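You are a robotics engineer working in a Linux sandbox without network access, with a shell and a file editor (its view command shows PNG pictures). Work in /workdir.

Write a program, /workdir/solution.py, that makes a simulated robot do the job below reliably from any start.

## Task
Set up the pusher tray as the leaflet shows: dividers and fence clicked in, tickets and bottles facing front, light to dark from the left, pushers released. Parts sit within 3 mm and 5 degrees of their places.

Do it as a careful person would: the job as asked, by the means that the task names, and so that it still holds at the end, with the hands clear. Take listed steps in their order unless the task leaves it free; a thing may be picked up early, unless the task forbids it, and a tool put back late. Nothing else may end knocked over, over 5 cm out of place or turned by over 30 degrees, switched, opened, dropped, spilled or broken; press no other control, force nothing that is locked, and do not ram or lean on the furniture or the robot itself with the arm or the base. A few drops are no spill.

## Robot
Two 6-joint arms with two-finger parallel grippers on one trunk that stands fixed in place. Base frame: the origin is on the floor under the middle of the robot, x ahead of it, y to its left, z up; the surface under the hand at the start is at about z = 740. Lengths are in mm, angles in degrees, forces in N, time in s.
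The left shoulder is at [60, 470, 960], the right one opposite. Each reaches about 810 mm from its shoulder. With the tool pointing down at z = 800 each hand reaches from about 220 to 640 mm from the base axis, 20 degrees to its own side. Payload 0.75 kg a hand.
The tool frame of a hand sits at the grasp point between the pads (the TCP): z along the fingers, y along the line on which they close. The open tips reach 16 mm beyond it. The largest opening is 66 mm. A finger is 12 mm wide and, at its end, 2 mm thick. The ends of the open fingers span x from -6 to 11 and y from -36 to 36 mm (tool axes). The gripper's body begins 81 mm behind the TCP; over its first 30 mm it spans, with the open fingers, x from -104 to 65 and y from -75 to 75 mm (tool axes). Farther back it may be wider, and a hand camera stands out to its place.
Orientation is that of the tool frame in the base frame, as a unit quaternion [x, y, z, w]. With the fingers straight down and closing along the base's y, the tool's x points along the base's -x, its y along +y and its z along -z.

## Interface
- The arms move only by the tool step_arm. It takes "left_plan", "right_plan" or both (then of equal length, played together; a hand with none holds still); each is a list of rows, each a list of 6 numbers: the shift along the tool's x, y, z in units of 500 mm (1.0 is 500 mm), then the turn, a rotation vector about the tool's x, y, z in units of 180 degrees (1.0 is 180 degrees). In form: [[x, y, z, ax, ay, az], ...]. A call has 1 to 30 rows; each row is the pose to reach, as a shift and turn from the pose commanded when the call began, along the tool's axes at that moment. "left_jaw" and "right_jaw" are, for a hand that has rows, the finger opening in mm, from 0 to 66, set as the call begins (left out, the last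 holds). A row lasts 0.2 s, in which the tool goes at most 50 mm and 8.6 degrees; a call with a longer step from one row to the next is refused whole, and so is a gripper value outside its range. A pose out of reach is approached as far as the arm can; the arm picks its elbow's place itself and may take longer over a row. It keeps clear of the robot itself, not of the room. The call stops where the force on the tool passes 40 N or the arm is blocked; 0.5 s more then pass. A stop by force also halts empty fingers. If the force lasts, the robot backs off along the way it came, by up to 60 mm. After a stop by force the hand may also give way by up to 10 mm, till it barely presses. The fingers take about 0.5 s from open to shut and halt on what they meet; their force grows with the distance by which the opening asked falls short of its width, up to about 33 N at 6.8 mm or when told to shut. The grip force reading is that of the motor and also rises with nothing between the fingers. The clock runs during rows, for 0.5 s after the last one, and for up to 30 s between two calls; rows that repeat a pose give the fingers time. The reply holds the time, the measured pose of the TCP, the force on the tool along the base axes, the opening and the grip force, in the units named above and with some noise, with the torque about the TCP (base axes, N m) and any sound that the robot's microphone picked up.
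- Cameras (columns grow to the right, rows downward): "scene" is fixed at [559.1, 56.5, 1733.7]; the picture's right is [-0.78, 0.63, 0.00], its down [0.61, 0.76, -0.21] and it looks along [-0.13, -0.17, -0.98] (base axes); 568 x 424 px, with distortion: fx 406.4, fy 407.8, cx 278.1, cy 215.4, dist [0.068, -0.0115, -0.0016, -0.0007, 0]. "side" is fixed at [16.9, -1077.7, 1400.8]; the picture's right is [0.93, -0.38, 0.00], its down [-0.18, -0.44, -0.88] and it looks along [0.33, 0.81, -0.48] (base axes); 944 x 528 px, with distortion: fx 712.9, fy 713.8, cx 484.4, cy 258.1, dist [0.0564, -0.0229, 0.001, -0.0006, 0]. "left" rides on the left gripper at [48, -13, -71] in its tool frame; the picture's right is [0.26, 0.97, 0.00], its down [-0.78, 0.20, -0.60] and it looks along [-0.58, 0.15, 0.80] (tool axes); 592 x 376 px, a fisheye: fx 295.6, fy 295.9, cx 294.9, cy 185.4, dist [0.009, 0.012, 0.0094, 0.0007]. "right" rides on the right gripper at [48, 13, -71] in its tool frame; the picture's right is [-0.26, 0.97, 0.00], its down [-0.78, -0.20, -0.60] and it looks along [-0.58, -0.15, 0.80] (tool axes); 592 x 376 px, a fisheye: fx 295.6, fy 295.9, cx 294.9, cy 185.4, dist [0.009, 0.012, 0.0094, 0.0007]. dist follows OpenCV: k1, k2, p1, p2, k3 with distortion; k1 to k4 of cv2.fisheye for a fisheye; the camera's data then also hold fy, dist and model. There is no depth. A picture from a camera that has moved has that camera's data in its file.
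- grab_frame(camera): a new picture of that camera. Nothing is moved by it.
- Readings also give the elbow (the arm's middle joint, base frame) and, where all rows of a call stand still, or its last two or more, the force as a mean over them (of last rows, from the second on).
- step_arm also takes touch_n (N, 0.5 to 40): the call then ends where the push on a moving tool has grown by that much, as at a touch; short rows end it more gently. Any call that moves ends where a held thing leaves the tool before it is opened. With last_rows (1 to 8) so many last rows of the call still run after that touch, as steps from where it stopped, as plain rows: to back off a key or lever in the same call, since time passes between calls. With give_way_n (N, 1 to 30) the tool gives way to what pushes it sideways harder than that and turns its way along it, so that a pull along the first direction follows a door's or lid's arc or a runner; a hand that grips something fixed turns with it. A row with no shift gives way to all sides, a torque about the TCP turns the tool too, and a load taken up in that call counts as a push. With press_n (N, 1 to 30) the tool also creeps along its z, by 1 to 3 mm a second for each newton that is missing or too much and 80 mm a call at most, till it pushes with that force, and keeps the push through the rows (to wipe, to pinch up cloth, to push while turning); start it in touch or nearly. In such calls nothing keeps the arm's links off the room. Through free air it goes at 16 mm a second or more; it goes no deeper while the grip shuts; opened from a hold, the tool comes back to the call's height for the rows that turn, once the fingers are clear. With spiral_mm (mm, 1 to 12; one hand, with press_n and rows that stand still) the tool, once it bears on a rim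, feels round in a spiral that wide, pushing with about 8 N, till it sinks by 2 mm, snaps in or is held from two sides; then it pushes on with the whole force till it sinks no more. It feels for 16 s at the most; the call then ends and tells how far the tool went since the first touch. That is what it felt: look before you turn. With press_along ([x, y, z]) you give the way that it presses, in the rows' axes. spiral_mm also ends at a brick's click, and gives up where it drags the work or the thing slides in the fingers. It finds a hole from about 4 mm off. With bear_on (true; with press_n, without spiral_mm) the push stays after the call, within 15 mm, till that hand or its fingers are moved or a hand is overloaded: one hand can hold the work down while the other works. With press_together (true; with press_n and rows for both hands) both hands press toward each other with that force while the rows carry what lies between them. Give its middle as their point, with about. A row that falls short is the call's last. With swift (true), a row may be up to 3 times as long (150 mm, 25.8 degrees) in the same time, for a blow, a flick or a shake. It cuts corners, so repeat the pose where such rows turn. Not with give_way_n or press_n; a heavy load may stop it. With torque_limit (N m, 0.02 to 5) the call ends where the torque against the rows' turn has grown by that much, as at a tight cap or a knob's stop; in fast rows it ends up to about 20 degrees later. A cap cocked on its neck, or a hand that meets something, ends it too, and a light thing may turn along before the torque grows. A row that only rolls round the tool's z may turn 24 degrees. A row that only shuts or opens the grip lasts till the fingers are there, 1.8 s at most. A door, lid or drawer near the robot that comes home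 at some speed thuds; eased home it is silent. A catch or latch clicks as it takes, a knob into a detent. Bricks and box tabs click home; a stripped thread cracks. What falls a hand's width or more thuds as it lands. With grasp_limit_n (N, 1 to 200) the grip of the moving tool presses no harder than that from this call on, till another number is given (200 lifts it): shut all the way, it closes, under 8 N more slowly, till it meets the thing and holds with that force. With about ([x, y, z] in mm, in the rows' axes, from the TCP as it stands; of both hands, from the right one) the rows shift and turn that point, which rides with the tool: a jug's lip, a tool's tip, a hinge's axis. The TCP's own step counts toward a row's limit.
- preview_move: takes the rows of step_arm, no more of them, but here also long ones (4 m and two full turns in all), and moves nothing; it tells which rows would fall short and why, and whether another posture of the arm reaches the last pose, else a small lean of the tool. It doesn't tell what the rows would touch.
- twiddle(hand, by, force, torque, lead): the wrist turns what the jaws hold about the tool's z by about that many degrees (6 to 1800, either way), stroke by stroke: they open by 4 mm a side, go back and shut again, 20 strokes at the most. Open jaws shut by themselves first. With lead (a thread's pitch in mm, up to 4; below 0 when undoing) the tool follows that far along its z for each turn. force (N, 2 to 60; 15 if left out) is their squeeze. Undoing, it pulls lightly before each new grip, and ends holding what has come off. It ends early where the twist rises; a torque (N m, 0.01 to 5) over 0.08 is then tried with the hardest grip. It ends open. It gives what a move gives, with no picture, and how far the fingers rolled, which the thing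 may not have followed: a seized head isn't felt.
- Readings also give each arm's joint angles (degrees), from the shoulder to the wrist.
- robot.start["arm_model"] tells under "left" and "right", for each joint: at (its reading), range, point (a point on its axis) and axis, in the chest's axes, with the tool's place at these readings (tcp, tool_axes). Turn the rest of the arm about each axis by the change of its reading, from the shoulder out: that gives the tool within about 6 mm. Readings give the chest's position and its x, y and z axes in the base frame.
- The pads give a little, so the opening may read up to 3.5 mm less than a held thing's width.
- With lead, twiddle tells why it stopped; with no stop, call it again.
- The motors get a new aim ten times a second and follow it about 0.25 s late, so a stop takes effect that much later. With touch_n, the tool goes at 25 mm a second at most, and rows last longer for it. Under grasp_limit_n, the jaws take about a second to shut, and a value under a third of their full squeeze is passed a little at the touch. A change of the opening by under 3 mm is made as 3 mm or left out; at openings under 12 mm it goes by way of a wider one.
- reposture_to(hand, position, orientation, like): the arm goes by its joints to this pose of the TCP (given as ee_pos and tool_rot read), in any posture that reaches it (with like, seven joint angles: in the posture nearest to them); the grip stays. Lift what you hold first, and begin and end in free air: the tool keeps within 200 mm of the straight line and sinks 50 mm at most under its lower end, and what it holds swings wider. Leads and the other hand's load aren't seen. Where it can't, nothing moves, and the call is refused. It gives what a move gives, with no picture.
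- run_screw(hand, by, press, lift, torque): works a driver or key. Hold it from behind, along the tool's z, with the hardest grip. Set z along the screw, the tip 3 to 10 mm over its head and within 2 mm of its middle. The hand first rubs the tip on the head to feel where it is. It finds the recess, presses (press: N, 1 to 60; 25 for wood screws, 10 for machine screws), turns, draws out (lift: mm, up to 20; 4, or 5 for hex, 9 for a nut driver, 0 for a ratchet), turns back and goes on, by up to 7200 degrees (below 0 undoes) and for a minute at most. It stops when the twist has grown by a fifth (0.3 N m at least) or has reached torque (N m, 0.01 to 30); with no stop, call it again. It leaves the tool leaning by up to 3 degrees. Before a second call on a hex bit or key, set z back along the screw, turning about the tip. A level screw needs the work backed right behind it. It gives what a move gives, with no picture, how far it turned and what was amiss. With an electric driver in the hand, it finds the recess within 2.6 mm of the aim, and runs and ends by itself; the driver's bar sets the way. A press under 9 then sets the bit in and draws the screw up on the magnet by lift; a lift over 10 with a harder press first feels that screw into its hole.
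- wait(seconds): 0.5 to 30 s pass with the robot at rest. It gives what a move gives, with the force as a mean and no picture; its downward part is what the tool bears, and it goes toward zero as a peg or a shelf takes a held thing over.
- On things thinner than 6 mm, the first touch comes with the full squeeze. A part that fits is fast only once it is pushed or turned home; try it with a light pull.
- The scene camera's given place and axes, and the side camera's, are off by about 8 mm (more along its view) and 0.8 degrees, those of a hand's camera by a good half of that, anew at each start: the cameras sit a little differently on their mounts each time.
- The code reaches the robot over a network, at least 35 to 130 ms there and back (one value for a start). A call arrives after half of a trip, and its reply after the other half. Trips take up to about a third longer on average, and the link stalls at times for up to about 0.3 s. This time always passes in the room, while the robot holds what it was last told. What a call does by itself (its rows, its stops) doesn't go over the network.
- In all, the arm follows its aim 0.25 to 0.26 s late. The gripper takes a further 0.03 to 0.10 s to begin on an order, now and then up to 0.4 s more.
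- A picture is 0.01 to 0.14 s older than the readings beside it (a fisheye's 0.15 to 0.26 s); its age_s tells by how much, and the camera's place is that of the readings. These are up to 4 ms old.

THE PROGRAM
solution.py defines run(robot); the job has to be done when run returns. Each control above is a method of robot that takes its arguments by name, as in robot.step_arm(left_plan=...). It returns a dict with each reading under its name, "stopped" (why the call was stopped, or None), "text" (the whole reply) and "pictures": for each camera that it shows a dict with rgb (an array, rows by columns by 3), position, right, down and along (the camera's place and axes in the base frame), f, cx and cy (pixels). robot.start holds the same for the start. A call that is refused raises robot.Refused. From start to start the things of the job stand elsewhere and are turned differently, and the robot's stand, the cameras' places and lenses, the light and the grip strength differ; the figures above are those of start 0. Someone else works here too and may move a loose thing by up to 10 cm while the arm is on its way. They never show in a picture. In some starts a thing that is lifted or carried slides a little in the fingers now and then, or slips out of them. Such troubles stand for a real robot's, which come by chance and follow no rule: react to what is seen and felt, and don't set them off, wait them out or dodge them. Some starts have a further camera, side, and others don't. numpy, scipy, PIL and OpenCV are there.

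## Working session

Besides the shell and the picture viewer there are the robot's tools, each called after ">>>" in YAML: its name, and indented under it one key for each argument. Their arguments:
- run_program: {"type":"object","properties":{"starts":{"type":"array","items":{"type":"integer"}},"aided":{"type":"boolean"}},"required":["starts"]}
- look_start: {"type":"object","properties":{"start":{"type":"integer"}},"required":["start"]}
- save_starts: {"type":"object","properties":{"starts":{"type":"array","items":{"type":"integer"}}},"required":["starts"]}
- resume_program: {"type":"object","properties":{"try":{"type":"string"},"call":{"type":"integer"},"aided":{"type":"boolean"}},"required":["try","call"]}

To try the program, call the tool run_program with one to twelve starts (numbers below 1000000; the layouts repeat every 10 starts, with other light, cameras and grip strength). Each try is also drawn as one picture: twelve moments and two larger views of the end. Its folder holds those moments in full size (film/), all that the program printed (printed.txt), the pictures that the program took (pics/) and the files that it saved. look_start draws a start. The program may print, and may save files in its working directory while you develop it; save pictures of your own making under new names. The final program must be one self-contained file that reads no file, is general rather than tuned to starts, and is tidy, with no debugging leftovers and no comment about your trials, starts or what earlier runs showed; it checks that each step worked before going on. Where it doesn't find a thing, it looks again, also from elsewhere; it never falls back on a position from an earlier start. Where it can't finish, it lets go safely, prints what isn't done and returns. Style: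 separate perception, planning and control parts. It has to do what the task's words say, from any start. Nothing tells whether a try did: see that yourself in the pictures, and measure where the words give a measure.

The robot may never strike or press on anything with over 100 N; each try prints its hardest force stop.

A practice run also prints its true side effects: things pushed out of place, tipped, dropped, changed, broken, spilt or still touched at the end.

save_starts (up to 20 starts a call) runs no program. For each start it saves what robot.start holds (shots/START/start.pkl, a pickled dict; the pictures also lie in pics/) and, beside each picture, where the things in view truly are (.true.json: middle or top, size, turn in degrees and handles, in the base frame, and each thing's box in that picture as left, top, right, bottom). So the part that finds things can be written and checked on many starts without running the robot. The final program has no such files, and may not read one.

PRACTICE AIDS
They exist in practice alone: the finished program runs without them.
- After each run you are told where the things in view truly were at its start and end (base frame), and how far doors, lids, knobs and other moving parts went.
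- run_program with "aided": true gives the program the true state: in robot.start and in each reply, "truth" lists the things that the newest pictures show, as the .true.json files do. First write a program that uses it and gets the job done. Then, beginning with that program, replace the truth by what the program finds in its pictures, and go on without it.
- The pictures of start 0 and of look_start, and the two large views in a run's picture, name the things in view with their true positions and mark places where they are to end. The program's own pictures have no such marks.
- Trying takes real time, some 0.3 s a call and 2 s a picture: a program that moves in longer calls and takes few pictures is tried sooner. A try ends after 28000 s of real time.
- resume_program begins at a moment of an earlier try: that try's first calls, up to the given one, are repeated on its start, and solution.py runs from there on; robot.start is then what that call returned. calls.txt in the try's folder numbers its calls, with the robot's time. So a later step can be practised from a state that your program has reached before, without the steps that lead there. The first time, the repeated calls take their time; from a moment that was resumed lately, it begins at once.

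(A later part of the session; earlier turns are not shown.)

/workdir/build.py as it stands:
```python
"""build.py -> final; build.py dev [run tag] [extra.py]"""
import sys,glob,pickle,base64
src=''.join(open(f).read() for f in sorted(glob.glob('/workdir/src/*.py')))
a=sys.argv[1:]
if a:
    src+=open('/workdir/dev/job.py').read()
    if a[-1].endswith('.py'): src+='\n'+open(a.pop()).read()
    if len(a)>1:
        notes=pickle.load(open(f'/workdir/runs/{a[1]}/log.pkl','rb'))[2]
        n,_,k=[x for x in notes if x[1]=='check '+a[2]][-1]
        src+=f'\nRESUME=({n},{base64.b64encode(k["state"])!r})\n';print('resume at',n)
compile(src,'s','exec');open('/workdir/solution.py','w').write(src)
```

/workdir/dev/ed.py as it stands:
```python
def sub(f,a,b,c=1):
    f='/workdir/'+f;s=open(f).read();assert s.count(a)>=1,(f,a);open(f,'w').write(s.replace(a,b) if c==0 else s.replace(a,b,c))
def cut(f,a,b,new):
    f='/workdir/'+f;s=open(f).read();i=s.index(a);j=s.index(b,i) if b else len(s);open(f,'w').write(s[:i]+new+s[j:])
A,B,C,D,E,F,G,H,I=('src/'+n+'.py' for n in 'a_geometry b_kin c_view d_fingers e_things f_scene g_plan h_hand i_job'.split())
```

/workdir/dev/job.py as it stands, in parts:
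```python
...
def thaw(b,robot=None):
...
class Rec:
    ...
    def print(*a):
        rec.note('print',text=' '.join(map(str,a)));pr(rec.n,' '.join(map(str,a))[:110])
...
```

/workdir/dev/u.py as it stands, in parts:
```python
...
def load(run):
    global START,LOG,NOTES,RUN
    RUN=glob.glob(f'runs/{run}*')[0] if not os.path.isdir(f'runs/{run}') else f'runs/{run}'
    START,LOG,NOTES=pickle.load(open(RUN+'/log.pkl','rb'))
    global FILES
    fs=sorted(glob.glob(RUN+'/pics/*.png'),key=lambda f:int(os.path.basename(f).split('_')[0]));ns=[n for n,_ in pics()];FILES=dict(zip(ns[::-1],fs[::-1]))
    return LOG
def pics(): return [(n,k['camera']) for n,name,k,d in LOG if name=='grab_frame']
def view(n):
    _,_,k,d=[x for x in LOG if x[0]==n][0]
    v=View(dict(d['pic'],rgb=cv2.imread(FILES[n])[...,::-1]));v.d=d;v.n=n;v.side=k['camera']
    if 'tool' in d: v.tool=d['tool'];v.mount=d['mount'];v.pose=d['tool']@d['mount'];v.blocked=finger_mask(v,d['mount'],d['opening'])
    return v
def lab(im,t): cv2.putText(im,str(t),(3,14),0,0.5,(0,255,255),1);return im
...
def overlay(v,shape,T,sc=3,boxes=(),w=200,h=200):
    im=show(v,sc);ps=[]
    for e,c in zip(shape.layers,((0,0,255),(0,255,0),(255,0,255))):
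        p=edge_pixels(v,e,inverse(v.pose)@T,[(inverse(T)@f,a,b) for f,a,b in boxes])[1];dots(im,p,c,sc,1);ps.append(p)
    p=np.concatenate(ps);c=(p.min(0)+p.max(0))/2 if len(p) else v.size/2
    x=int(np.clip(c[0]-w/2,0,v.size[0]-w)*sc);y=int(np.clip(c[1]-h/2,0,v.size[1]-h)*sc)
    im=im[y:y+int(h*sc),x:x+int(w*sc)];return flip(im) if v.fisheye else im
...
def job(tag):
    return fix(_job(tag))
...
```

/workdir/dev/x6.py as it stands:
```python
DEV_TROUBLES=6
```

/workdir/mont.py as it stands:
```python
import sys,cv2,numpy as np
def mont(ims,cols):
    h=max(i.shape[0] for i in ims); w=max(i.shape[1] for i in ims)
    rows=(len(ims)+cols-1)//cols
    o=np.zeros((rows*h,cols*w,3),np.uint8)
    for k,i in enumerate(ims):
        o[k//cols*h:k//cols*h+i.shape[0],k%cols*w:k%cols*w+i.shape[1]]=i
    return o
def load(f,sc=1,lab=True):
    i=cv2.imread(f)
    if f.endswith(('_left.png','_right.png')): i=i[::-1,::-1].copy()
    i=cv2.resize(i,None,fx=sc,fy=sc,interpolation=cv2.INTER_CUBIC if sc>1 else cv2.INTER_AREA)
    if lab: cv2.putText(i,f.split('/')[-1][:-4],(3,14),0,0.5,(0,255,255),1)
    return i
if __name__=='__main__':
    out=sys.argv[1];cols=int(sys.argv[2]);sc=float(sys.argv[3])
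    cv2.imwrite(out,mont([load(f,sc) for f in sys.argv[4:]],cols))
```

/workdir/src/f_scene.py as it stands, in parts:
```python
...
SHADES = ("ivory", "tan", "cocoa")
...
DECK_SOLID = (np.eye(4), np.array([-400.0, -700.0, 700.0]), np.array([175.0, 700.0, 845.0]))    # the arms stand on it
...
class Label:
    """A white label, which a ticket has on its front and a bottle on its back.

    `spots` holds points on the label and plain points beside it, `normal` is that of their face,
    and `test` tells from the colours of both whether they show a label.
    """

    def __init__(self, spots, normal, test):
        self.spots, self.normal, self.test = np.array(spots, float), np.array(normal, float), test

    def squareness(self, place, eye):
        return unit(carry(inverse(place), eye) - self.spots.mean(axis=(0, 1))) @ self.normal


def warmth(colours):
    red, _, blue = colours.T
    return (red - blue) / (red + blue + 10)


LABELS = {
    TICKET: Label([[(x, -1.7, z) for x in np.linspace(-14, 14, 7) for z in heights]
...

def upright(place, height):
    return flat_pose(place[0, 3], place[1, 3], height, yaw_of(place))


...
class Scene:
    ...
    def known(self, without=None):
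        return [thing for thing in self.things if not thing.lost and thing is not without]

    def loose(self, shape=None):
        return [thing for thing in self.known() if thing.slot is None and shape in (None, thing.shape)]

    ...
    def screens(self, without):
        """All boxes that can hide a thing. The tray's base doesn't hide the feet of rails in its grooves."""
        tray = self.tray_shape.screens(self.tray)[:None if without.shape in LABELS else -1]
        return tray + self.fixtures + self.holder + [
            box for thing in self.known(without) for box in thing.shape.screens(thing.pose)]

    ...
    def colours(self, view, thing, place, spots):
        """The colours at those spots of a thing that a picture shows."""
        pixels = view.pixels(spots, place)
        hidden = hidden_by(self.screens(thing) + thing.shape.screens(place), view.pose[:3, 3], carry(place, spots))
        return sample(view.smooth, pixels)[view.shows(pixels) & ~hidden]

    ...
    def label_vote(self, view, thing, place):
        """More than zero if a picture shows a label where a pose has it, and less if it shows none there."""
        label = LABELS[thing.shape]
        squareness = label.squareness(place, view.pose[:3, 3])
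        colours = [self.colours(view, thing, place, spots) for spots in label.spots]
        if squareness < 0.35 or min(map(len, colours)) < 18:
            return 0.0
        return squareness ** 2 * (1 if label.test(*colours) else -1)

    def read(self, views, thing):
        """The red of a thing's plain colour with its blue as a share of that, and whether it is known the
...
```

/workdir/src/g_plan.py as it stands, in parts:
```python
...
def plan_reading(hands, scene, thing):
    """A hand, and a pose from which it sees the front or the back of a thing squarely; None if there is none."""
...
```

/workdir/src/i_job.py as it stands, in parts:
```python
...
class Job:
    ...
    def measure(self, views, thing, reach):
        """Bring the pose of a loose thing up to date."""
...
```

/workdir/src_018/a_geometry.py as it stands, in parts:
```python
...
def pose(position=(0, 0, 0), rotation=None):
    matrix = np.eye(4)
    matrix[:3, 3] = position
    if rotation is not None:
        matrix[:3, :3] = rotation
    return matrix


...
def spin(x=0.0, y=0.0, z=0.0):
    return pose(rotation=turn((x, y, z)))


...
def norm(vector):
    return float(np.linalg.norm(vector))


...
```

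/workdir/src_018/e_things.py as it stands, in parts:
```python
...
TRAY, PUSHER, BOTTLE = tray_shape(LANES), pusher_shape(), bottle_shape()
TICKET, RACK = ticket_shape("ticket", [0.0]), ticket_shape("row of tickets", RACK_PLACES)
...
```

```bash
cd /workdir && cat src/h_hand.py src/e_things.py
```

```text
# ======================================================================================
# Control: moving one hand
# ======================================================================================

JOINT_STIFFNESS = np.array([1.8, 3.8, 3.8, 1.0, 1.0, 0.47])      # N m per degree
# Degrees by which each joint gives under the weights at the elbow, the wrist and the tool, at 500 mm from its axis.
JOINT_SAG = np.array([[0, 0, 0], [0.8, 0.9, 0.05], [0, 0.79, 0.22], [0, 0, 1.44], [0, 0, 0.9], [0, 0, 0]])
SHORTEST_STRETCH, LONGEST_STRETCH = 190.0, 584.0                  # from the shoulder to the wrist
BASE_ROOM = 100.0                                                 # kept between the gripper and the arm's first axis
EMPTY = 0.8                                                       # the opening of shut, empty fingers is less
ROW_UNITS = np.array([500.0] * 3 + [180.0] * 3)


class Trouble(Exception):
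    """A step did not work out."""


class Hand:
    """One arm with its gripper and camera. Poses are true ones, as far as the calibration knows.

    The joints are soft and have friction: each trails its command by a lag, which lies at one end
    of a band while the joint moves. The commands given here lead the wanted angles by that lag.
    """

    def __init__(self, robot, side):
        self.robot, self.side = robot, side
        self.sign = 1 if side == "left" else -1
        self.read_links = Linkage(robot.start["arm_model"][side], pose(robot.start["chest position"]))
        self.links = self.read_links
        self.mount = MOUNTS[side]
        self.take(robot.start)
        self.commanded = self.angles.copy()
        self.bias = np.zeros(6)
        self.heard = ""
        self.barred = []                    # postures that the arm has failed to reach
        self.load = self.grasp = None       # the thing held, and the tool's pose in its frame
        self.refuge = None                  # where that thing can be set down, and the opening that frees it

    def take(self, reply):
        """Take over the readings of a reply."""
        angles = np.array(reply[self.side + "_joint angles"], float)[self.read_links.moving]
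        tool, rates = self.read_links.rates(angles)
        miss = np.array(reply[self.side + "_ee_pos"]) - tool[:3, 3]
        self.angles = angles + rates[:3].T @ np.linalg.solve(rates[:3] @ rates[:3].T + 25 * np.eye(3), miss)
        self.opening = reply[self.side + "_gripper_width"]

    @property
    def tool(self):
        return self.links.forward(self.angles)

    def lead(self, angles, senses):
        """The command that brings the joints to these angles, as they turn in the given senses."""
        tool, points, axes = self.read_links.chain(angles)
        weights = np.array([points[2], points[4], tool[:3, 3]])
        moments = np.einsum("jwk,jk->jw", np.cross(weights - points[:, None], DOWN), axes) / 500
        play = np.array([0.27, 0.11 + 0.69 * abs(moments[1, 1]), 0.41, 0.05, 0.09, 0.25])
        return angles + self.bias - (JOINT_SAG * moments).sum(axis=1) + senses * play

    def posture(self, goal, margin=0.0):
        """Joint angles for a pose of the tool, with the elbow up and the wrist bent down; None if there are none."""
        if self.links.stretch(goal) > LONGEST_STRETCH + 25:
            return None
        angles = self.links.estimate(goal)
        return angles if self.allowed(angles, margin) else None

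    def allowed(self, angles, margin=0.0):
        low, high = self.read_links.limits.T
        if (angles < low + 3).any() or (angles > high - 3).any() or abs(angles[3]) > 100 or angles[4] < 12:
            return False
        tool = self.read_links.forward(angles)
        off_base = np.hypot(*(carry(tool, BODY_POINTS) - self.read_links.shoulder)[:, :2].T).min()
        return (SHORTEST_STRETCH + margin < self.read_links.stretch(tool) < LONGEST_STRETCH - margin
                and off_base > BASE_ROOM + margin)

    def reaches(self, *goals, margin=0.0):
        return all(angles is not None and all(np.abs(angles - other).max() > 6 for other in self.barred)
                   for angles in (self.posture(goal, margin) for goal in goals))

    def way(self, start, end, count):
        """Steps between two postures, each as evenly spaced joint angles and a pose on the tool's straight line."""
        first, last = self.links.forward(start)[:3, 3], self.links.forward(end)[:3, 3]
        for part in np.arange(1, count + 1) / count:
            angles = start + part * (end - start)
            yield angles, pose(first + part * (last - first), self.links.forward(angles)[:3, :3])

    def course(self, goals, pace):
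        """Joint angles, one set for a row, that lead the tool along straight lines through the goals."""
        course, start = [], self.angles
        for goal in goals:
            end = self.posture(goal, -4.0)
            if end is None:
                raise Trouble("the %s hand cannot reach %s" % (self.side, np.round(goal[:3, 3])))
            end = self.links.solve(goal, end)
            count = int(max(1, np.ceil(norm((goal - self.links.forward(start))[:3, 3]) / pace),
                            np.ceil(np.abs(end - start).max() / min(7.0, 1.0 + pace / 4))))
            for midway, tool in self.way(start, end, count):
                angles = self.links.solve(tool, midway)
                course.append(angles if self.allowed(angles, -6.0) else midway)
            start = end
        return course

    def send(self, commands, jaw=None, hold=1, **options):
        """Play joint commands as rows."""
        aims, last = [], self.commanded
        for command in commands:
            step = as_six(inverse(self.read_links.forward(last)) @ self.read_links.forward(command))
            count = int(max(1, np.ceil(norm(step[:3]) / 46), np.ceil(norm(step[3:]) / 8.0)))
            aims += [last + (command - last) * part / count for part in range(1, count + 1)]
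            last = command
        aims += [last] * hold
        while aims:
            back = inverse(self.read_links.forward(self.commanded))
            steps = [as_six(back @ self.read_links.forward(aim)) for aim in aims[:30]]
            count = next((i for i, step in enumerate(steps) if i and norm(step[3:]) > 150), len(steps))
            options[self.side + "_plan"] = [(step / ROW_UNITS).tolist() for step in steps[:count]]
            if jaw is not None:
                options[self.side + "_jaw"] = float(jaw)
            reply = self.robot.step_arm(**options)
            self.take(reply)
            self.heard += " ".join(str(value) for key, value in reply.items() if "sound" in key or "heard" in key)
            self.commanded, aims = aims[count - 1], aims[count:]
            if reply["stopped"]:
                if "measured one" in reply["text"]:
                    self.commanded = self.angles.copy()
                raise Trouble("the %s arm was stopped: %s" % (self.side, reply["stopped"]))
            if "out of reach" in reply["text"]:
                self.barred.append(last)
                self.commanded = self.lead(self.angles, 0)
                raise Trouble("the %s arm fell short" % self.side)
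            if self.load and self.opening < EMPTY:
                raise Trouble("the %s hand has lost the %s" % (self.side, self.load))

    def follow(self, course, jaw=None, hold=2, free=True, **options):
        """Lead the joints through a course of angles. `free` says that nothing else holds the tool back."""
        steps = np.diff([self.angles] + course, axis=0)
        travel = np.abs(steps).sum(axis=0)
        senses = np.sign(steps) * (travel > 0.06)
        self.send([self.lead(angles, sense) for angles, sense in zip(course, senses)], jaw, hold, **options)
        if free:
            if norm((self.tool - self.links.forward(course[-1]))[:3, 3]) > 15:
                self.barred.append(course[-1])
                raise Trouble("the %s hand is held back" % self.side)
            self.bias += 0.06 * np.abs(senses[-1]) * (self.commanded - self.lead(self.angles, senses[-1]))

    def move(self, *goals, pace=35.0, jaw=None, within=None, **options):
        """Go through the goals; with `within`, correct the last pose till it is that near (mm)."""
        self.follow(self.course(goals, pace), jaw, **options)
        for _ in range(4 if within else 0):
            if self.miss(goals[-1]) > within:
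                self.follow(self.course(goals[-1:], 10.0), **options)

    def miss(self, goal):
        """How far the tool is off a pose, in mm; height counts less, and a degree as a mm."""
        tool = self.tool
        return norm(np.r_[(tool - goal)[:3, 3] * (1, 1, 0.4), turn_vector(inverse(goal) @ tool)])

    def press(self, force, hold=2):
        """Press down with a force (N) on what the tool touches."""
        torque = np.degrees(self.links.rates(self.angles)[1][:3].T @ (0, 0, -force)) / 1000
        command = self.lead(self.angles, np.tanh(torque / 0.2)) + torque / JOINT_STIFFNESS
        self.send(np.linspace(self.commanded, command, 4)[1:], hold=hold)

    def grip(self, opening, rows=3, **options):
        self.send([], opening, rows, **options)

    def settle_in(self, goal):
        """Go to a pose by the robot's own means, after which its commanded pose is known exactly."""
        angles = self.posture(goal)
        aim = self.read_links.forward(angles)
        like = np.zeros(7)
        like[self.read_links.moving] = angles
        self.take(self.robot.reposture_to(hand=self.side, position=aim[:3, 3].tolist(), like=like.tolist(),
                                          orientation=Rotation.from_matrix(aim[:3, :3]).as_quat().tolist()))
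        self.commanded = angles

    def look(self, masked=True):
        view = View(self.robot.grab_frame(camera=self.side)["pictures"][self.side])
        view.pose = self.tool @ self.mount
        if masked:
            view.blocked = finger_mask(view, self.mount, self.opening)
        return view


# ======================================================================================
# Perception: the shapes of the things
# ======================================================================================

TABLE = 740.0
UP, DOWN = (0, 0, 1), (0, 0, -1)


class Shape:
    """A kind of thing, in a frame at the middle of its underside: its edges and the boxes that it fills.

    The first `clear` boxes are see-through. `coarse` is the spacing of edge points in a search, and
    `slides` tells for some of the six axes by how much a fit can stick wrongly. `falls` holds turns
    in which the thing may come to rest, and `twins` turns about its middle that leave its form alike.
    `whole` is the same kind with the edges that it shows when it doesn't stand in its usual way.
    """

    def __init__(self, name, layers, boxes, coarse, slides, clear=0, falls=(), twins=(), whole=None):
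        self.name, self.layers, self.coarse, self.clear = name, layers, coarse, clear
        self.slides = [sense * size * np.eye(6)[axis] for axis in slides for size in slides[axis] for sense in (1, -1)]
        self.boxes = [(np.array(low, float), np.array(high, float)) for low, high in boxes]
        self.low = np.min([low for low, _ in self.boxes], axis=0)
        self.high = np.max([high for _, high in self.boxes], axis=0)
        self.middle = (self.low + self.high) / 2
        self.skin = np.concatenate([hull_points(box_corners(low, high), max(6.0, norm(high - low) / 30))
                                    for low, high in self.boxes])
        self.rests = [np.eye(4)] + [self.resting(fall) for fall in falls]
        self.twins = [pose(self.middle) @ twin @ pose(-self.middle) @ spin(z=flip)
                      for twin in (np.eye(4), *twins) for flip in (0, 180)]
        self.whole = copy.copy(self)
        self.whole.layers = whole or layers

    def resting(self, place):
        """The pose, turned like the given one, in which the thing rests with its middle over the origin."""
        return shift(*-carry(place, self.middle)[:2], -carry(place, self.skin)[:, 2].min()) @ place

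    def solids(self, frame):
        return [(frame, low, high) for low, high in self.boxes]

    def screens(self, frame):
        return self.solids(frame)[self.clear:]


# The tray's x runs from its front to its back, its y to the left.
TRAY_HALF, TRAY_TOP = (108.8, 91.8), 18.0
LANES, PACKED = (52.0, 0.0, -52.0), (-63.0, -37.0, -11.0)
PUSHER_PARKED, PUSHER_THICK, PUSHER_HALF, PUSHER_TOP = 74.2, 3.0, 14.9, 53.8


def pusher_shape(x=0.0, y=0.0, z=0.0):
    """A pusher's plate and the spring behind it; the frame lies at the foot of the plate's face."""
    at = np.array([x, y, z])
    low, high = at + (0, -PUSHER_HALF, 0), at + (PUSHER_THICK, PUSHER_HALF, PUSHER_TOP)
    boxes = [(low - (1, 1, 0), high + 1), (low - (0, 1, 0), at + (20, PUSHER_HALF + 1, 12))]
    edges = Edges("grey", box_outline(low + (0, 0, 5), high, -1, skip=[DOWN]), 2.0)
    return Shape("pusher", [edges], boxes, 10.0, {0: (4,)})


def tray_shape(parked):
    """The tray, with the pushers of the given lanes drawn back."""
    (length, width), top = TRAY_HALF, TRAY_TOP
    edges = box_outline((-length, -width, 0), (length, width, top))
    edges.append(((-length, 5 - width, top), (-length, width - 5, top), (-1, 0, -1), [(-1, 0, 0)]))
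    boxes = []
    for lane in LANES:
        for side in (1, -1):
            edges.append(((-63.8, lane + 4 * side, top), (71.2, lane + 4 * side, top), (0, -side, 0), [UP]))
        edges += 2 * [((-64.8, lane - 3, top), (-64.8, lane + 3, top), (1, 0, 0), [UP])]
    for lane in parked:
        pusher = pusher_shape(PUSHER_PARKED, lane, top)
        edges += pusher.layers[0].listed
        boxes += pusher.boxes
    return Shape("tray", [Edges("grey", edges, 4.0, boxes)], boxes + [((-length, -width, 0), (length, width, top))],
                 30.0, {0: (12, 24, 36)})


# Dividers, the fence and tickets are flat: their x runs along them.
FOOT_HALF, FOOT_TOP = 4.85, 5.5


def rail_shape(name, length, top, rim_low=None):
    """A clear blade on a white foot; with `rim_low`, it has a red rim from there up."""
    foot = (-length / 2, -FOOT_HALF, 0), (length / 2, FOOT_HALF, FOOT_TOP)
    sides = top_outline(foot[0][:2], foot[1][:2], FOOT_TOP)
    rim = (-length / 2, -1.3, rim_low or top - 1), (length / 2, 1.3, top)
    layers = [Edges("pale", sides[0::2], 5.0, [rim]), Edges("pale", 3 * sides[1::2], 3.0, [rim])]
    blade = (-length / 2, -1.3, FOOT_TOP), (length / 2, 1.3, top)
    whole = [Edges("pale", box_outline(*foot, -1), 5.0)]
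    if rim_low:
        layers.append(Edges("red", box_outline(*rim, -1), 4.0))
        whole.append(layers[-1])
    else:
        layers.append(Edges("pale", top_outline(rim[0][:2], rim[1][:2], top), 8.0))
        whole.append(Edges("pale", box_outline(*blade, -1, skip=[DOWN]), 4.0, [foot]))
    fall = spin(x=90 + np.degrees(np.arctan2(FOOT_HALF - 1.3, top - FOOT_TOP)))
    return Shape(name, layers, [blade, foot, rim], 20.0, {0: (7, 14), 1: (3,)}, 1, [fall], whole=whole)


TICKET_HALF, TICKET_TOP, LABEL_LOW, LABEL_TOP = (20.9, 1.7), 41.0, 14.5, 27.5
RACK_PLACES, RACK_FLOOR = (-70.0, 0.0, 70.0), 5.0
RACK_BOX = np.array([-101.0, -20.0, -RACK_FLOOR]), np.array([101.0, 20.0, 12.0])


def ticket_shape(name, places):
    """Coloured plates in a row, each with a white label on the face that looks along -y."""
    length, half = TICKET_HALF

    def band(rim, label, outward):
        low, high = sorted((rim, label))
        outline = [edge for x in places for edge in
                   box_outline((x - length, -half, low), (x + length, half, high), -1, skip=[-np.array(outward)])]
        borders = [((x + 3 - length, -half, label), (x + length - 3, -half, label), outward, [(0, -1, 0)])
                   for x in places]
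        return [Edges("warm or pale", outline, 2.0), Edges("warm", borders, 3.0)]

    upper, lower = band(TICKET_TOP, LABEL_TOP, UP), band(0.0, LABEL_LOW, DOWN)
    boxes = [((x - length, -half, 0), (x + length, half, TICKET_TOP)) for x in places]
    return Shape(name, upper, boxes, 12.0, {0: (3,), 1: (2, 4), 4: (16,)},
                 falls=[spin(x=angle) for angle in (90, -90, 45, -45)] + [spin(y=24), spin(y=-24)],
                 twins=[spin(y=angle) for angle in (90, 180, 270)], whole=upper + lower)


# A bottle's front looks along its -x.
BOTTLE_HALF, BOTTLE_SHOULDER = (12.3, 22.1), 60.5
CAP_RADIUS, CAP_BOTTOM, CAP_TOP = 10.8, 63.0, 92.5


def bottle_shape():
    body = (-BOTTLE_HALF[0], -BOTTLE_HALF[1], 0), (BOTTLE_HALF[0], BOTTLE_HALF[1], BOTTLE_SHOULDER)
    cap = (-CAP_RADIUS, -CAP_RADIUS, BOTTLE_SHOULDER), (CAP_RADIUS, CAP_RADIUS, CAP_TOP)
    layers = [Edges("warm", box_outline(*body, -1), 3.0, [cap]),
              Edges("pale", cylinder_outline(CAP_RADIUS, CAP_BOTTOM, CAP_TOP), 3.0)]
    return Shape("bottle", layers, [body, cap], 20.0, {0: (4,), 5: (10, 22)},
                 falls=[spin(y=90), spin(y=90) @ spin(z=90)])


# The leaflet's board leans back on its easel; its x runs up the board from the middle of its lower edge.
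BOARD_LEAN = shift(z=4) @ spin(y=-61)
BOARD = Shape("leaflet", [Edges("pale", top_outline((0, -210), (300, 210), 0), 12.0)],
              [((0, -210, -150), (300, 210, 0))], 25.0, {})
TRAY, PUSHER, BOTTLE = tray_shape(LANES), pusher_shape(), bottle_shape()
TICKET, RACK = ticket_shape("ticket", [0.0]), ticket_shape("row of tickets", RACK_PLACES)
DIVIDER, FENCE = rail_shape("divider", 160.0, 38.0), rail_shape("fence", 158.0, 48.5, 44.5)


# ======================================================================================
# Perception: finding and measuring things
# ======================================================================================

def locate(views, shape, guess, spread, boxes=(), reach=8, about=None):
    """Fit a thing's pose in the room to pictures.

    `spread` is the doubt of the guess along and about the thing's own axes, or those of the frame `about`.
    """
    pivot = guess if about is None else about
    own = inverse(pivot) @ guess
    boxes = [(inverse(guess) @ frame, low, high) for frame, low, high in boxes]
    parts = [(view, edges, lambda x, placed=inverse(view.pose) @ pivot: placed @ nudge(x) @ own, boxes)
             for view in views for edges in shape.layers]
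    reaches = [value for value in (20, 16, 12, 8, 5, 3) if value <= reach] + [2, 2]
    best = first = fit_edges(parts, spread, None, reaches)
    for slide in shape.slides if about is None else ():
        if best.share < 0.93 and (np.abs(first.x + slide) < 4 * np.array(spread))[slide != 0].all():
            fit = fit_edges(parts, spread, first.x + slide, reaches[-5:])
            best = fit if fit.share > best.share + 0.01 else best
    best.pose = pivot @ nudge(best.x) @ own
    return best


def likely_places(views, shape, frame, half, yaws, most, step=3.0, blur=1.8, taken=(), rest=None):
    """The best supported poses of a thing about a frame, with their support, best first.

    Its middle keeps clear of the boxes that are `taken`.
    """
    rest = shape.rests[0] if rest is None else rest
    sweeps = [sweep(view, shape, rest, frame, half, yaws, step, blur) for view in views]
    xs, ys = sweeps[0][:2]
    support, count = (sum(each[i] for each in sweeps) for i in (2, 3))
    score = support / (count + 0.3 * count.max() / len(views) + 1)
    best, turned = score.max(axis=0), score.argmax(axis=0)
    grid = carry(frame, np.stack(np.meshgrid(xs, ys, [10], indexing="ij"), -1)[:, :, 0])

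    def strike_out(boxes):
        for place, low, high in boxes:
            local = carry(inverse(place), grid)
            best[((local > low - 9) & (local < high + 9)).all(axis=-1)] = -1

    strike_out(taken)
    places = []
    for _ in range(most):
        i, j = np.unravel_index(best.argmax(), best.shape)
        places.append((frame @ flat_pose(xs[i], ys[j], 0, yaws[turned[i, j]]) @ rest, float(best[i, j])))
        strike_out([(places[-1][0], shape.low, shape.high)])
    return places


ARM_ERROR_SPREAD = np.r_[2, 1.2, 1.2, 3.5, 3.5, 3, 3, 3, 1.2, 1.2, 3, 0.3, 0.3, 0.3, 2, 2, 2, 0.3, 0.3, 0.3]


def calibrate_arms(hands, sightings, tray):
    """Errors of the arms, and the tray's place, from sightings (hand, joint angles, tray in the tool's frame)."""
    count = len(ARM_ERROR_SPREAD)
    spread = np.r_[np.tile(ARM_ERROR_SPREAD, len(hands)), 30, 30, 10]
    noise = np.array([0.7, 0.7, 0.7, 0.25, 0.25, 0.25])

    def unpack(x):
        links = {hand: hand.read_links.with_errors(x[i * count:(i + 1) * count]) for i, hand in enumerate(hands)}
        return links, tray @ flat_pose(x[-3], x[-2], 0, x[-1])

    def misses(x):
        links, place = unpack(x)
        back = inverse(place)
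        return np.concatenate([as_six(back @ links[hand].forward(angles) @ seen) / noise
                               for hand, angles, seen in sightings])

    x = np.zeros(len(spread))
    for stage in range(4):
        miss, slopes = jacobian(misses, x)
        size = np.repeat((miss.reshape(-1, 6) ** 2).mean(axis=1), 6)
        weight = 1 / (1 + size / 4) if stage > 1 else np.ones(len(miss))
        x -= np.linalg.solve(slopes.T @ (slopes * weight[:, None]) + np.diag(spread ** -2.0),
                             slopes.T @ (miss * weight) + x / spread ** 2)
    return unpack(x)
```

```bash
cd /workdir && cat > dev/n16.py <<'X'
exec(open('/workdir/dev/u.py').read())
D=sum((pickle.load(open(f'v/faces_{x}.pkl','rb')) for x in 'ab'),[])
def band(d,ys,zs,dz=0):
    i=np.array([[round((60-z-dz)*2),round((y+22)*2)] for y in ys for z in zs]);ok=d['ok'][i[:,0],i[:,1]];return d['im'][i[:,0],i[:,1]][ok].astype(float) if ok.mean()>=.64 else None
R=[]
for d in D:
  for dz in (0,-2,2):
    L=band(d,np.linspace(-9,9,7),np.linspace(13,28,9),dz);U=band(d,np.linspace(-9,9,7),np.linspace(35,51,9),dz);P=band(d,(-19,-17.5,17.5,19),np.linspace(14,50,7),dz)
    if L is None or P is None or U is None or (d['intray'] and d['by']!='identify'): continue
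    p=np.median(P,0)
    act=lambda c:np.abs(c-p).mean()/(p.mean()+10)
    sd=lambda c:c.std(0).mean()/(c.mean()+10)
    R.append((d['back'],d['shade'],dz,act(L),act(U),sd(L),sd(U),(act(L)+.03)/(act(U)+.03),(sd(L)+.02)/(sd(U)+.02),d['dist'],d['run'],d['n']))
for back in (0,1):
  for sh in SHADES:
    r=np.array([x[3:9] for x in R if x[0]==back and x[1]==sh])
    if len(r): print(back,sh,len(r),'\n',np.percentile(r,[0,2,50,98,100],axis=0).T.round(2).tolist())
X
python3 dev/n16.py; python3 - <<'X'
import json,glob
import numpy as np
for s in sorted(glob.glob('/workdir/shots/*')):
    f=glob.glob(s+'/pics/*scene.true.json')
    if f:
        t=json.load(open(f[0]));t=t if isinstance(t,list) else t.get('things',t)
        print(s[-3:],[round(x['yaw']) for x in t if 'bottle' in x['name']],[round(x['yaw']) for x in t if 'tray' in x['name']])
X
```

```text
0 ivory 761 
 [[0.05, 0.07, 0.12, 0.18, 0.26], [0.01, 0.02, 0.05, 0.08, 0.11], [0.02, 0.03, 0.07, 0.13, 0.29], [0.01, 0.02, 0.05, 0.08, 0.1], [0.68, 1.1, 1.95, 2.83, 3.97], [0.78, 0.92, 1.35, 1.79, 4.71]]
0 tan 1059 
 [[0.08, 0.09, 0.14, 0.21, 0.43], [0.02, 0.03, 0.05, 0.1, 0.19], [0.03, 0.05, 0.09, 0.17, 0.38], [0.02, 0.02, 0.05, 0.11, 0.16], [0.85, 1.17, 2.11, 3.28, 3.89], [0.57, 1.06, 1.54, 2.13, 3.28]]
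0 cocoa 1160 
 [[0.04, 0.09, 0.18, 0.28, 0.64], [0.08, 0.12, 0.24, 0.39, 0.75], [0.03, 0.06, 0.15, 0.23, 0.34], [0.02, 0.04, 0.12, 0.2, 0.25], [0.09, 0.53, 0.76, 1.26, 2.81], [0.18, 0.79, 1.18, 1.82, 2.72]]
1 ivory 42 
 [[0.17, 0.18, 0.2, 0.22, 0.23], [0.04, 0.04, 0.06, 0.08, 0.08], [0.17, 0.17, 0.19, 0.21, 0.22], [0.01, 0.01, 0.03, 0.04, 0.04], [2.03, 2.1, 2.47, 3.38, 3.56], [3.23, 3.26, 3.9, 8.1, 8.13]]
1 tan 27 
 [[0.19, 0.19, 0.22, 0.27, 0.27], [0.03, 0.03, 0.07, 0.08, 0.09], [0.14, 0.14, 0.16, 0.2, 0.2], [0.01, 0.01, 0.03, 0.05, 0.05], [1.82, 1.99, 2.46, 5.31, 5.33], [2.3, 2.48, 3.71, 6.21, 6.25]]
1 cocoa 3 
 [[0.29, 0.29, 0.3, 0.31, 0.31], [0.02, 0.02, 0.03, 0.04, 0.04], [0.14, 0.14, 0.15, 0.16, 0.16], [0.01, 0.01, 0.01, 0.01, 0.01], [4.83, 4.85, 5.51, 6.57, 6.61], [5.11, 5.12, 5.43, 5.6, 5.6]]
s/0 [-72, -77, -112, -100, -86, -78, -74, -77, -91] [-89]
s/1 [-90, -122, -82, -82, -79, -90, -106, -80, -83] [-91]
/10 [-72, -77, -112, -100, -86, -78, -74, -77, -91] [-89]
/11 [-90, -122, -82, -82, -79, -90, -106, -80, -83] [-91]
/12 [-115, -74, -103, -59, -75, -86, -104, -92, -99] [-89]
/13 [-86, -77, -88, -84, -86, -76, -90, -96, -78] [-100]
/14 [-78, -70, -68, -89, -71, -75, -110, -81, -93] [-79]
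/15 [-59, -80, -81, -121, -91, -73, -82, -80, -92] [-82]
/16 [-63, -73, -111, -115, -87, -121, -99, -73, -129] [-99]
/17 [-56, -74, -68, -73, -61, -93, -70, -91, -87] [-98]
/18 [-97, -93, -87, -89, -73, -71, -83, -68, -66] [-95]
/19 [-87, -107, -115, -102, -87, -73, -115, -104, -105] [-89]
s/2 [-115, -74, -103, -59, -75, -86, -104, -92, -99] [-89]
s/3 [-86, -77, -88, -84, -86, -76, -90, -96, -78] [-100]
s/4 [-78, -70, -68, -89, -71, -75, -110, -81, -93] [-79]
s/5 [-59, -80, -81, -121, -91, -73, -82, -80, -92] [-82]
s/6 [-63, -73, -111, -115, -87, -121, -99, -73, -129] [-99]
s/7 [-56, -74, -68, -73, -61, -93, -70, -91, -87] [-98]
s/8 [-97, -93, -87, -90, -73, -71, -83, -68, -66] [-95]
s/9 [-87, -107, -115, -102, -87, -73, -115, -104, -105] [-89]
```

```bash
cd /workdir && PYTHONPATH=dev python3 - <<'X'
from ed import *
sub(F,'''    `spots` holds points on the label and plain points beside it, `normal` is that of their face,
    and `test` tells from the colours of both whether they show a label.
''','''    `spots` holds points on the label and plain points over it, `normal` is that of their face,
    and `test` gives from the colours of both a number that is about 1 for a label and -1 for none.
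''')
cut(F,'LABELS = {','def upright(','''def unrest(colours):
    return colours.std(axis=0).mean() / (colours.mean() + 10) + 0.02


# A ticket's label is paler than the rest. A bottle's front has print all over, and its back only the label's bars.
LABELS = {
    TICKET: Label([[(x, -1.7, z) for x in np.linspace(-14, 14, 7) for z in heights]
                   for heights in ((18, 20, 22.5, 25), (31.5, 33, 35, 37))], (0, -1, 0),
                  lambda label, plain: (warmth(plain).mean() - warmth(label).mean()) / 0.06 - 1),
    BOTTLE: Label([[(12.3, y, z) for y in np.linspace(-9, 9, 7) for z in np.linspace(low, low + 15, 9)]
                   for low in (13, 35.5)], (1, 0, 0),
                  lambda label, plain: np.log(unrest(label) / unrest(plain) / 2.4) / 0.4)}


''')
sub(F,'''        if squareness < 0.35 or min(map(len, colours)) < 18:
            return 0.0
        return squareness ** 2 * (1 if label.test(*colours) else -1)''','''        if squareness < 0.35 or min(map(len, colours)) < 0.64 * label.spots.shape[1]:
            return 0.0
        return squareness ** 2 * np.clip(label.test(*colours), -1, 1)''')
sub(F,"        return tray + self.fixtures + self.holder + [\n            box for thing in self.known(without) for box in thing.shape.screens(thing.pose)]","        return [DECK_SOLID] + tray + self.fixtures + self.holder + [\n            box for thing in self.known(without) for box in thing.shape.screens(thing.pose)]")
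X
cat dev/n15.py; cat dev/n2.py; cat dev/drops.py; cat dev/job.py; ls runs | cut -c1-3 | uniq -c | tail -8
```

```text
exec(open('/workdir/dev/u.py').read())
R=[]
for r in sorted(sum((glob.glob(f'runs/{p}_*') for p in sys.argv[1:]),[])):
    load(os.path.basename(r));W=W0();L=LABELS[TICKET];S=job('divider 4').scene if any(t=='check divider 4' for _,t,_ in NOTES) else None
    if S is None: continue
    n0=[x[0] for x in NOTES if x[1]=='check divider 4'][0]
    for n,name,k,d in LOG:
        if name=='grab_frame' and 'scan' in d['stack'] and k['camera']=='left' and n<=n0:
            v=view(n)
            for t in S.loose(TICKET):
                f=S.measure([v],t,(2,2,1,.3,.3,1),3)
                if f.share>.3:
                    for fl,p in enumerate((f.pose,f.pose@spin(z=180))):
                        cs=[S.colours(v,t,p,s) for s in L.spots]
                        if L.squareness(p,v.pose[:3,3])>.35 and min(map(len,cs))>=18: R.append((fl,t.shade,warmth(cs[1]).mean()-warmth(cs[0]).mean(),t.faced))
for fl in (0,1):
    for sh in SHADES:
        s=np.sort([x[2] for x in R if x[0]==fl and x[1]==sh])
        if len(s): print(fl,sh,len(s),s[:4],np.median(s).round(2),s[-4:])
print(np.mean([x[3] for x in R]))
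exec(open('/workdir/dev/u.py').read())
for r in sys.argv[1:]:
    load(r);t0=time.time()
    j=thaw([x for x in NOTES if x[1].startswith('check divider')][0][2]['state'])
    n0=[x[0] for x in NOTES if x[1]=='check survey'][0]
    ns=[n for n,c in pics() if n>n0][:10];V=[view(n) for n in ns]
    S=Scene(j.scene.tray)
    lack=S.take_stock([(V[:5],*HALVES['left']),(V[5:],*HALVES['right'])])
    d=max(min(norm((t.pose-o.pose)[:2,3]) for o in j.scene.things if o.shape is t.shape) for t in S.things)
    ws=min(S.warm_share(V[5:],t,t.pose) for t in S.things if t.shape is BOTTLE)
    h=j.hands[1];pr=[plan_reading(j.hands,S,t) for t in S.things if t.shape is BOTTLE]
    print(r,lack,round(d,1),round(ws,2),'reading plans',sum(p is not None for p in pr),'direct',sum(direct_transfer(j.hands,S,t,t.pose,BOTTLE_SLOTS[8]) is not None for t in S.things if t.shape is BOTTLE),round(time.time()-t0))

DEV_TROUBLES=14
_pick=Job.pick;_count={}
def _dropping(J,t):
    _pick(J,t);h=t.hand;k=t.thing.shape.name
    if not t.thing.stands or t.slot is None: return
    _count[k]=_count.get(k,0)+1
    if (k,_count[k]) not in DROPS: return
    part,rise,roll=DROPS[k,_count[k]];S=J.scene
    P=h.tool@inverse(h.grasp);G=S.tray@t.place
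    if part=='free':
        rng=np.random.default_rng(int(abs(J.robot.start['left_ee_pos'][0])*10)+len(k))
        for _ in range(500):
            xy=np.array([rng.uniform(300,500),h.sign*rng.uniform(60,330)])
            Q=shift(*(xy-P[:2,3]),0)@P
            if clearance(carry(at_height(Q,TABLE),t.thing.shape.skin),S.solids(t.thing)[1:],60)>40:break
    else: Q=shift(*(part*(G-P)[:2,3]),0)@P
    Q=at_height(Q,TABLE+rise)@(spin(x=roll) if k!='bottle' else spin(y=roll))
    while clearance(carry(Q@h.grasp,extent(h)),S.solids(t.thing))<15: Q=shift(z=5)@Q
    J.travel(h,within_reach(h,Q@h.grasp));print('DROP',t.thing,(h.tool@inverse(h.grasp))[:3,3].round())
    h.load=None;h.grip(min(h.opening+12,66));h.grip(0.);h.load=t.thing
    raise Trouble('made-up slip')
Job.pick=_dropping


import pickle, sys, traceback, zlib, base64, time, io
np.set_printoptions(precision=2,suppress=True,linewidth=200)
QUIET=True
_SH=dict(TRAY=TRAY,PUSHER=PUSHER,TICKET=TICKET,BOTTLE=BOTTLE,DIVIDER=DIVIDER,FENCE=FENCE)
def _ids():
    d={'shape '+k:v for k,v in _SH.items()}
    d.update({'slot %d'%i:s for i,s in enumerate(SLOTS+STOPOVERS)});return d
def freeze(o):
    ids={id(v):k for k,v in _ids().items()};memo={}
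    def f(x):
        if id(x) in ids: return ('@id',ids[id(x)])
        if isinstance(x,Rec) or type(x).__name__=='Robot': return ('@robot',)
        if isinstance(x,View): return None
        if isinstance(x,Shape): return ('@tray',)
        if type(x).__name__ in('Job','Hand','Linkage','Scene','Thing','Transfer','Slot','Grasp'):
            if id(x) in memo: return ('@ref',memo[id(x)])
            memo[id(x)]=len(memo);n=memo[id(x)];return ('@obj',n,type(x).__name__,{k:f(v) for k,v in x.__dict__.items()})
        if isinstance(x,list): return [f(v) for v in x]
        if isinstance(x,tuple): return ('@tuple',[f(v) for v in x])
        if isinstance(x,dict): return ('@dict',[(f(k),f(v)) for k,v in x.items()])
        return x
    return zlib.compress(pickle.dumps(f(o)))
def thaw(b,robot=None):
    ids=_ids();memo={}
    def f(x):
        if isinstance(x,list): return [f(v) for v in x]
        if isinstance(x,tuple) and x and isinstance(x[0],str):
            if x[0]=='@tuple': return tuple(f(v) for v in x[1])
            if x[0]=='@id': return ids[x[1]]
            if x[0]=='@robot': return robot
            if x[0]=='@tray': return None
            if x[0]=='@ref': return memo[x[1]]
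            if x[0]=='@dict': return {f(k):f(v) for k,v in x[1]}
            if x[0]=='@obj':
                c=globals()[x[2]];o=memo[x[1]]=c.__new__(c);o.__dict__.update({k:f(v) for k,v in x[3].items()})
                if x[2]=='Scene' and o.tray_shape is None:o.tray_shape=tray_shape(o.parked)
                if x[2]=='Scene' and not hasattr(o,'holder'):o.holder=[];o.ledges=[(f[0]@shift(z=12),RACK_BOX[1][:2]+10) for f in o.fixtures[1:]]
                if x[2]=='Thing' and not hasattr(o,'searches'):o.searches=0
                if x[2]=='Hand' and not hasattr(o,'barred'):o.barred=[];o.refuge=None
                if x[2]=='Job' and not hasattr(o,'out'):
                    o.out=[o.working] if o.working else []
                    if o.working:o.working.refuge=o.refuge
                return o
        return x
    return f(pickle.loads(zlib.decompress(b)))
class Rec:
    def __init__(s,robot,n=0):
        s.r=robot;s.start=robot.start;s.Refused=robot.Refused;s.n=n;s.log=[];s.notes=[];s.hands=[]
    def __getattr__(s,name):
        if name.startswith('__'): raise AttributeError(name)
        f=getattr(s.r,name)
        def g(**k):
            o=f(**k);s.n+=1
            d={a:b for a,b in o.items() if a not in('pictures','text')}
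            fr=sys._getframe(1);st=[]
            while fr and len(st)<9: st.append(fr.f_code.co_name);fr=fr.f_back
            d['stack']=st
            if o.get('stopped'): d['text']=o['text']
            if name=='grab_frame':
                d['pic']={a:b for a,b in o['pictures'][k['camera']].items() if a!='rgb'}
                for h in s.hands:
                    if h.side==k['camera']: d.update(tool=h.tool,mount=h.mount,opening=h.opening,angles=h.angles)
            else: d.pop('truth',None)
            s.log.append((s.n,name,k,d))
            return o
        return g
    def note(s,tag,**k): s.notes.append((s.n,tag,k))
    def save(s): pickle.dump(({a:b for a,b in s.start.items() if a!='pictures'},s.log,s.notes),open('log.pkl','wb'))
_run=run
def run(robot):
    global locate,print
    rec=Rec(robot);loc=locate;pr=print
    def locate(views,shape,guess,spread,*a,**k):
        f=loc(views,shape,guess,spread,*a,**k);fr=sys._getframe(1)
        rec.note('fit',shape=shape.name,by=(fr.f_code.co_name,fr.f_back.f_code.co_name),guess=guess,pose=f.pose,share=f.share,n=f.looked_for,views=len(views));return f
    def print(*a):
        rec.note('print',text=' '.join(map(str,a)));pr(rec.n,' '.join(map(str,a))[:110])
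    def wrapm(cls,name,before=None,after=None):
        m=getattr(cls,name,None)
        if m is None:return
        def w(self,*a,**k):
            if before:before(self,*a)
            r=m(self,*a,**k)
            if after:after(self,r,*a,**k)
            return r
        setattr(cls,name,w)
    init=Job.__init__
    def new(self,r):
        if 'RESUME' in globals(): rec.n=RESUME[0];self.__dict__.update(thaw(base64.b64decode(RESUME[1]),rec).__dict__)
        else: init(self,r)
        rec.hands=self.hands;rec.job=self
    Job.__init__=new
    wrapm(Job,'advance',lambda j:rec.note('check '+open_slots(j.scene)[0].name,state=freeze(j)))
    wrapm(Job,'recover',lambda j:rec.note('check recover %d'%j.troubles,state=freeze(j)))
    wrapm(Job,'inspect',lambda j:rec.note('check inspect',state=freeze(j)))
    wrapm(Job,'identify',lambda j,t:rec.note('identify',thing=str(t),pose=t.pose))
    wrapm(Scene,'find_again',None,lambda s,r,v,t,*a:print('find',t,'LOST' if t.lost else (t.middle.round(),round(tilt_of(t.pose)),round(yaw_of(t.pose)))))
    wrapm(Job,'survey',lambda j:rec.note('check survey',state=freeze(j)))
    wrapm(Job,'release',lambda j,l,*a:rec.note('check pusher %d'%l,state=freeze(j)))
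    wrapm(Job,'pick',lambda j,t,*a:rec.note('pick',side=t.hand.side,thing=str(t.thing),pose=t.thing.pose,grasp=t.grasp.tool,slot=t.slot.name if t.slot else 'table',place=t.place,cost=t.cost))
    wrapm(Hand,'take',None,lambda h,r,*a,**k:rec.log and rec.log[-1][3].update(tool=h.tool))
    wrapm(Job,'lower',None,lambda j,r,h,s,*a,**k:r<(6.5 if s.clicks else 4) or print('high',s.name,round(r,1)))
    wrapm(Hand,'move',None,lambda h,r,*a,**k:rec.log[-1][3].update(goal=a[-1]))
    t0=time.process_time();global MOST_TROUBLES;MOST_TROUBLES=globals().get('DEV_TROUBLES',4)
    try: (experiment if 'experiment' in globals() else _run)(rec)
    except Exception: pr(rec.n,traceback.format_exc()[-500:])
    try: rec.note('check end',state=freeze(rec.job))
    except Exception: pass
    pr('calls',rec.n,'cpu',round(time.process_time()-t0))
    rec.save()
      1 012
      9 013
      3 014
     12 015
      1 016
      1 017
     12 018
      3 019
```

```bash
cd /workdir && cat > dev/n17.py <<'X'
exec(open('/workdir/dev/u.py').read())
for r in sorted(sum((glob.glob(f'runs/{p}_*') for p in sys.argv[1:]),[])):
    load(os.path.basename(r))
    S=job('divider 4').scene;n0=[x[0] for x in NOTES if x[1]=='check divider 4'][0];n1=[x[0] for x in NOTES if x[1]=='check survey'][0]
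    V=[view(n) for n,c in pics() if n1<n<=n0]
    def vote(views,t):
        s=0
        for v in views:
            f=S.measure([v],t,(2,2,1,.3,.3,1),3)
            if f.share>.3: s+=S.label_vote(v,t,f.pose)-S.label_vote(v,t,f.pose@spin(z=180))
        return s
    out=[vote(V,t) for t in S.loose(BOTTLE)+S.loose(TICKET)]
    idn=[]
    for n,t,k in NOTES:
        if t=='identify' and 'bottle' in k['thing']:
            m=[x for x in LOG if x[0]>n and x[1]=='grab_frame'][:1]
            if m and 'identify' in m[0][3]['stack']:
                th=min(S.loose(BOTTLE),key=lambda t:norm((t.pose-k['pose'])[:2,3]))
                if norm((th.pose-k['pose'])[:2,3])<5: idn.append(round(vote([view(m[0][0])],th),2))
    print(r[5:],np.array(out),idn)
X
timeout 550 python3 dev/n17.py 018 019
```

```text
018_start60 [0.65 0.13 0.49 0.   1.31 0.28 0.32 0.   0.13 0.22 0.23 0.  ] [np.float64(0.51), 0.0, np.float64(0.22), np.float64(0.5), np.float64(0.35)]
018_start61 [0.64 0.25 0.63 1.39 0.15 0.11 0.29 0.4  0.3  0.19 0.   0.  ] [np.float64(0.21), 0.0, np.float64(0.68), np.float64(0.66)]
018_start62 [0.93 0.35 0.79 0.26 0.6  1.19 0.65 0.19 0.19 0.19 0.   0.  ] [np.float64(0.66), np.float64(0.5), np.float64(0.5)]
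018_start63 [1.17 1.03 0.18 0.72 0.31 0.81 0.44 0.37 0.2  0.18 0.15 0.  ] [np.float64(0.65), np.float64(0.5), np.float64(0.2), np.float64(0.5), 0.0]
018_start65 [0.23 0.98 0.55 0.69 0.3  0.17 0.56 0.21 0.32 0.31 0.33 0.  ] [0.0, np.float64(0.48), np.float64(0.5), np.float64(-0.27)]
018_start66 [1.56 1.55 0.78 0.31 0.38 0.15 0.33 0.16 0.   0.14 0.11 0.16] [np.float64(0.49), np.float64(0.66), np.float64(0.23)]
018_start67 [0.76 0.55 0.17 0.91 0.41 0.38 0.2  0.   0.21 0.35 0.37 0.35] [np.float64(0.51), 0.0, 0.0, np.float64(0.67)]
018_start69 [1.15 0.7  1.14 0.31 0.57 0.   0.31 0.   0.2  0.23 0.25 0.  ] [np.float64(0.66), 0.0, np.float64(0.65), np.float64(0.66), np.float64(0.49)]
018_start70 [0.43 0.5  0.14 0.   0.32 0.89 0.   0.22 0.13 0.23 0.26 0.  ] [np.float64(0.65), 0.0, np.float64(0.34), np.float64(0.68), np.float64(0.52)]
018_start72 [0.88 0.95 0.35 0.44 0.61 0.3  0.   0.2  0.18 0.2  0.   0.17] [np.float64(0.68), np.float64(0.35), np.float64(0.49)]
018_start74 [0.58 0.32 0.29 0.29 0.91 0.12 0.39 0.15 0.29 0.18 0.15 0.  ] [np.float64(0.65), np.float64(0.35), np.float64(0.51)]
018_start78 [0.84 0.68 0.21 0.   0.31 0.18 0.25 0.   0.23 0.25 0.25 0.24] [0.0, 0.0, np.float64(0.5), np.float64(0.21)]
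019_start80 [0.79 0.5  0.13 1.37 0.12 0.31 0.33 0.   0.19 0.23 0.26 0.  ] [np.float64(0.37), 0.0, np.float64(0.35), np.float64(0.67), np.float64(0.49)]
019_start82 [0.98 0.29 0.49 0.27 0.51 0.63 1.06 0.21 0.19 0.19 0.   0.  ] [np.float64(0.49), np.float64(0.65), np.float64(0.5), np.float64(0.22)]
019_start87 [0.61 0.62 0.16 0.38 0.92 0.29 0.26 0.13 0.18 0.35 0.37 0.35] [0.0, np.float64(0.66), np.float64(0.63), np.float64(0.5)]
```

```bash
cd /workdir && cat > dev/n18.py <<'X'
exec(open('/workdir/dev/u.py').read())
ims=[]
for r in sys.argv[1:]:
    load(r)
    S=job('divider 4').scene
    for n,t,k in NOTES:
        if t=='identify' and 'bottle' in k['thing']:
            m=[x for x in LOG if x[0]>n and x[1]=='grab_frame'][:1]
            if m and 'identify' in m[0][3]['stack']:
                S=thaw([x for x in NOTES if x[0]<=n and x[1].startswith('check')][-1][2]['state']).scene
                th=min(S.loose(BOTTLE),key=lambda t:norm((t.pose-k['pose'])[:2,3]));v=view(m[0][0])
                f=S.measure([v],th,(2,2,1,.3,.3,1),3);f=S.measure([v],th,(4,4,1.5,.5,.5,8),12);th.pose=f.pose
                s=S.label_vote(v,th,f.pose)-S.label_vote(v,th,f.pose@spin(z=180))
                if s<.25:
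                    print(r,n,th,round(s,2),round(f.share,2),th.pose[:3,3].round(),[round(LABELS[BOTTLE].squareness(p,v.pose[:3,3]),2) for p in (f.pose,f.pose@spin(z=180))],plan_reading(job('divider 4').hands,S,th) is not None)
                    ims.append(lab(overlay(v,BOTTLE,f.pose,1.5,(),240,200),'%s %d %.2f'%(r[-2:],n,s)))
cv2.imwrite('v/a.png',mont(ims,4))
X
timeout 550 python3 dev/n18.py 018_start65 018_start67 018_start78 018_start60 018_start61
```

```text
018_start78 446 tan bottle 0.0 0.81 [ 288. -225.  741.] [np.float64(-0.86), np.float64(0.82)] True
018_start78 554 cocoa bottle 0.21 0.71 [ 305. -412.  740.] [np.float64(-0.57), np.float64(0.46)] True
018_start60 378 cocoa bottle 0.21 0.75 [ 393. -304.  739.] [np.float64(-0.54), np.float64(0.46)] True
018_start61 382 ivory bottle 0.2 0.89 [ 325. -239.  740.] [np.float64(-0.54), np.float64(0.45)] True
```

```bash
cd /workdir && echo "DEV_TROUBLES=8" > dev/x6.py && python3 build.py dev dev/x6.py
```

```text
(no output)
```

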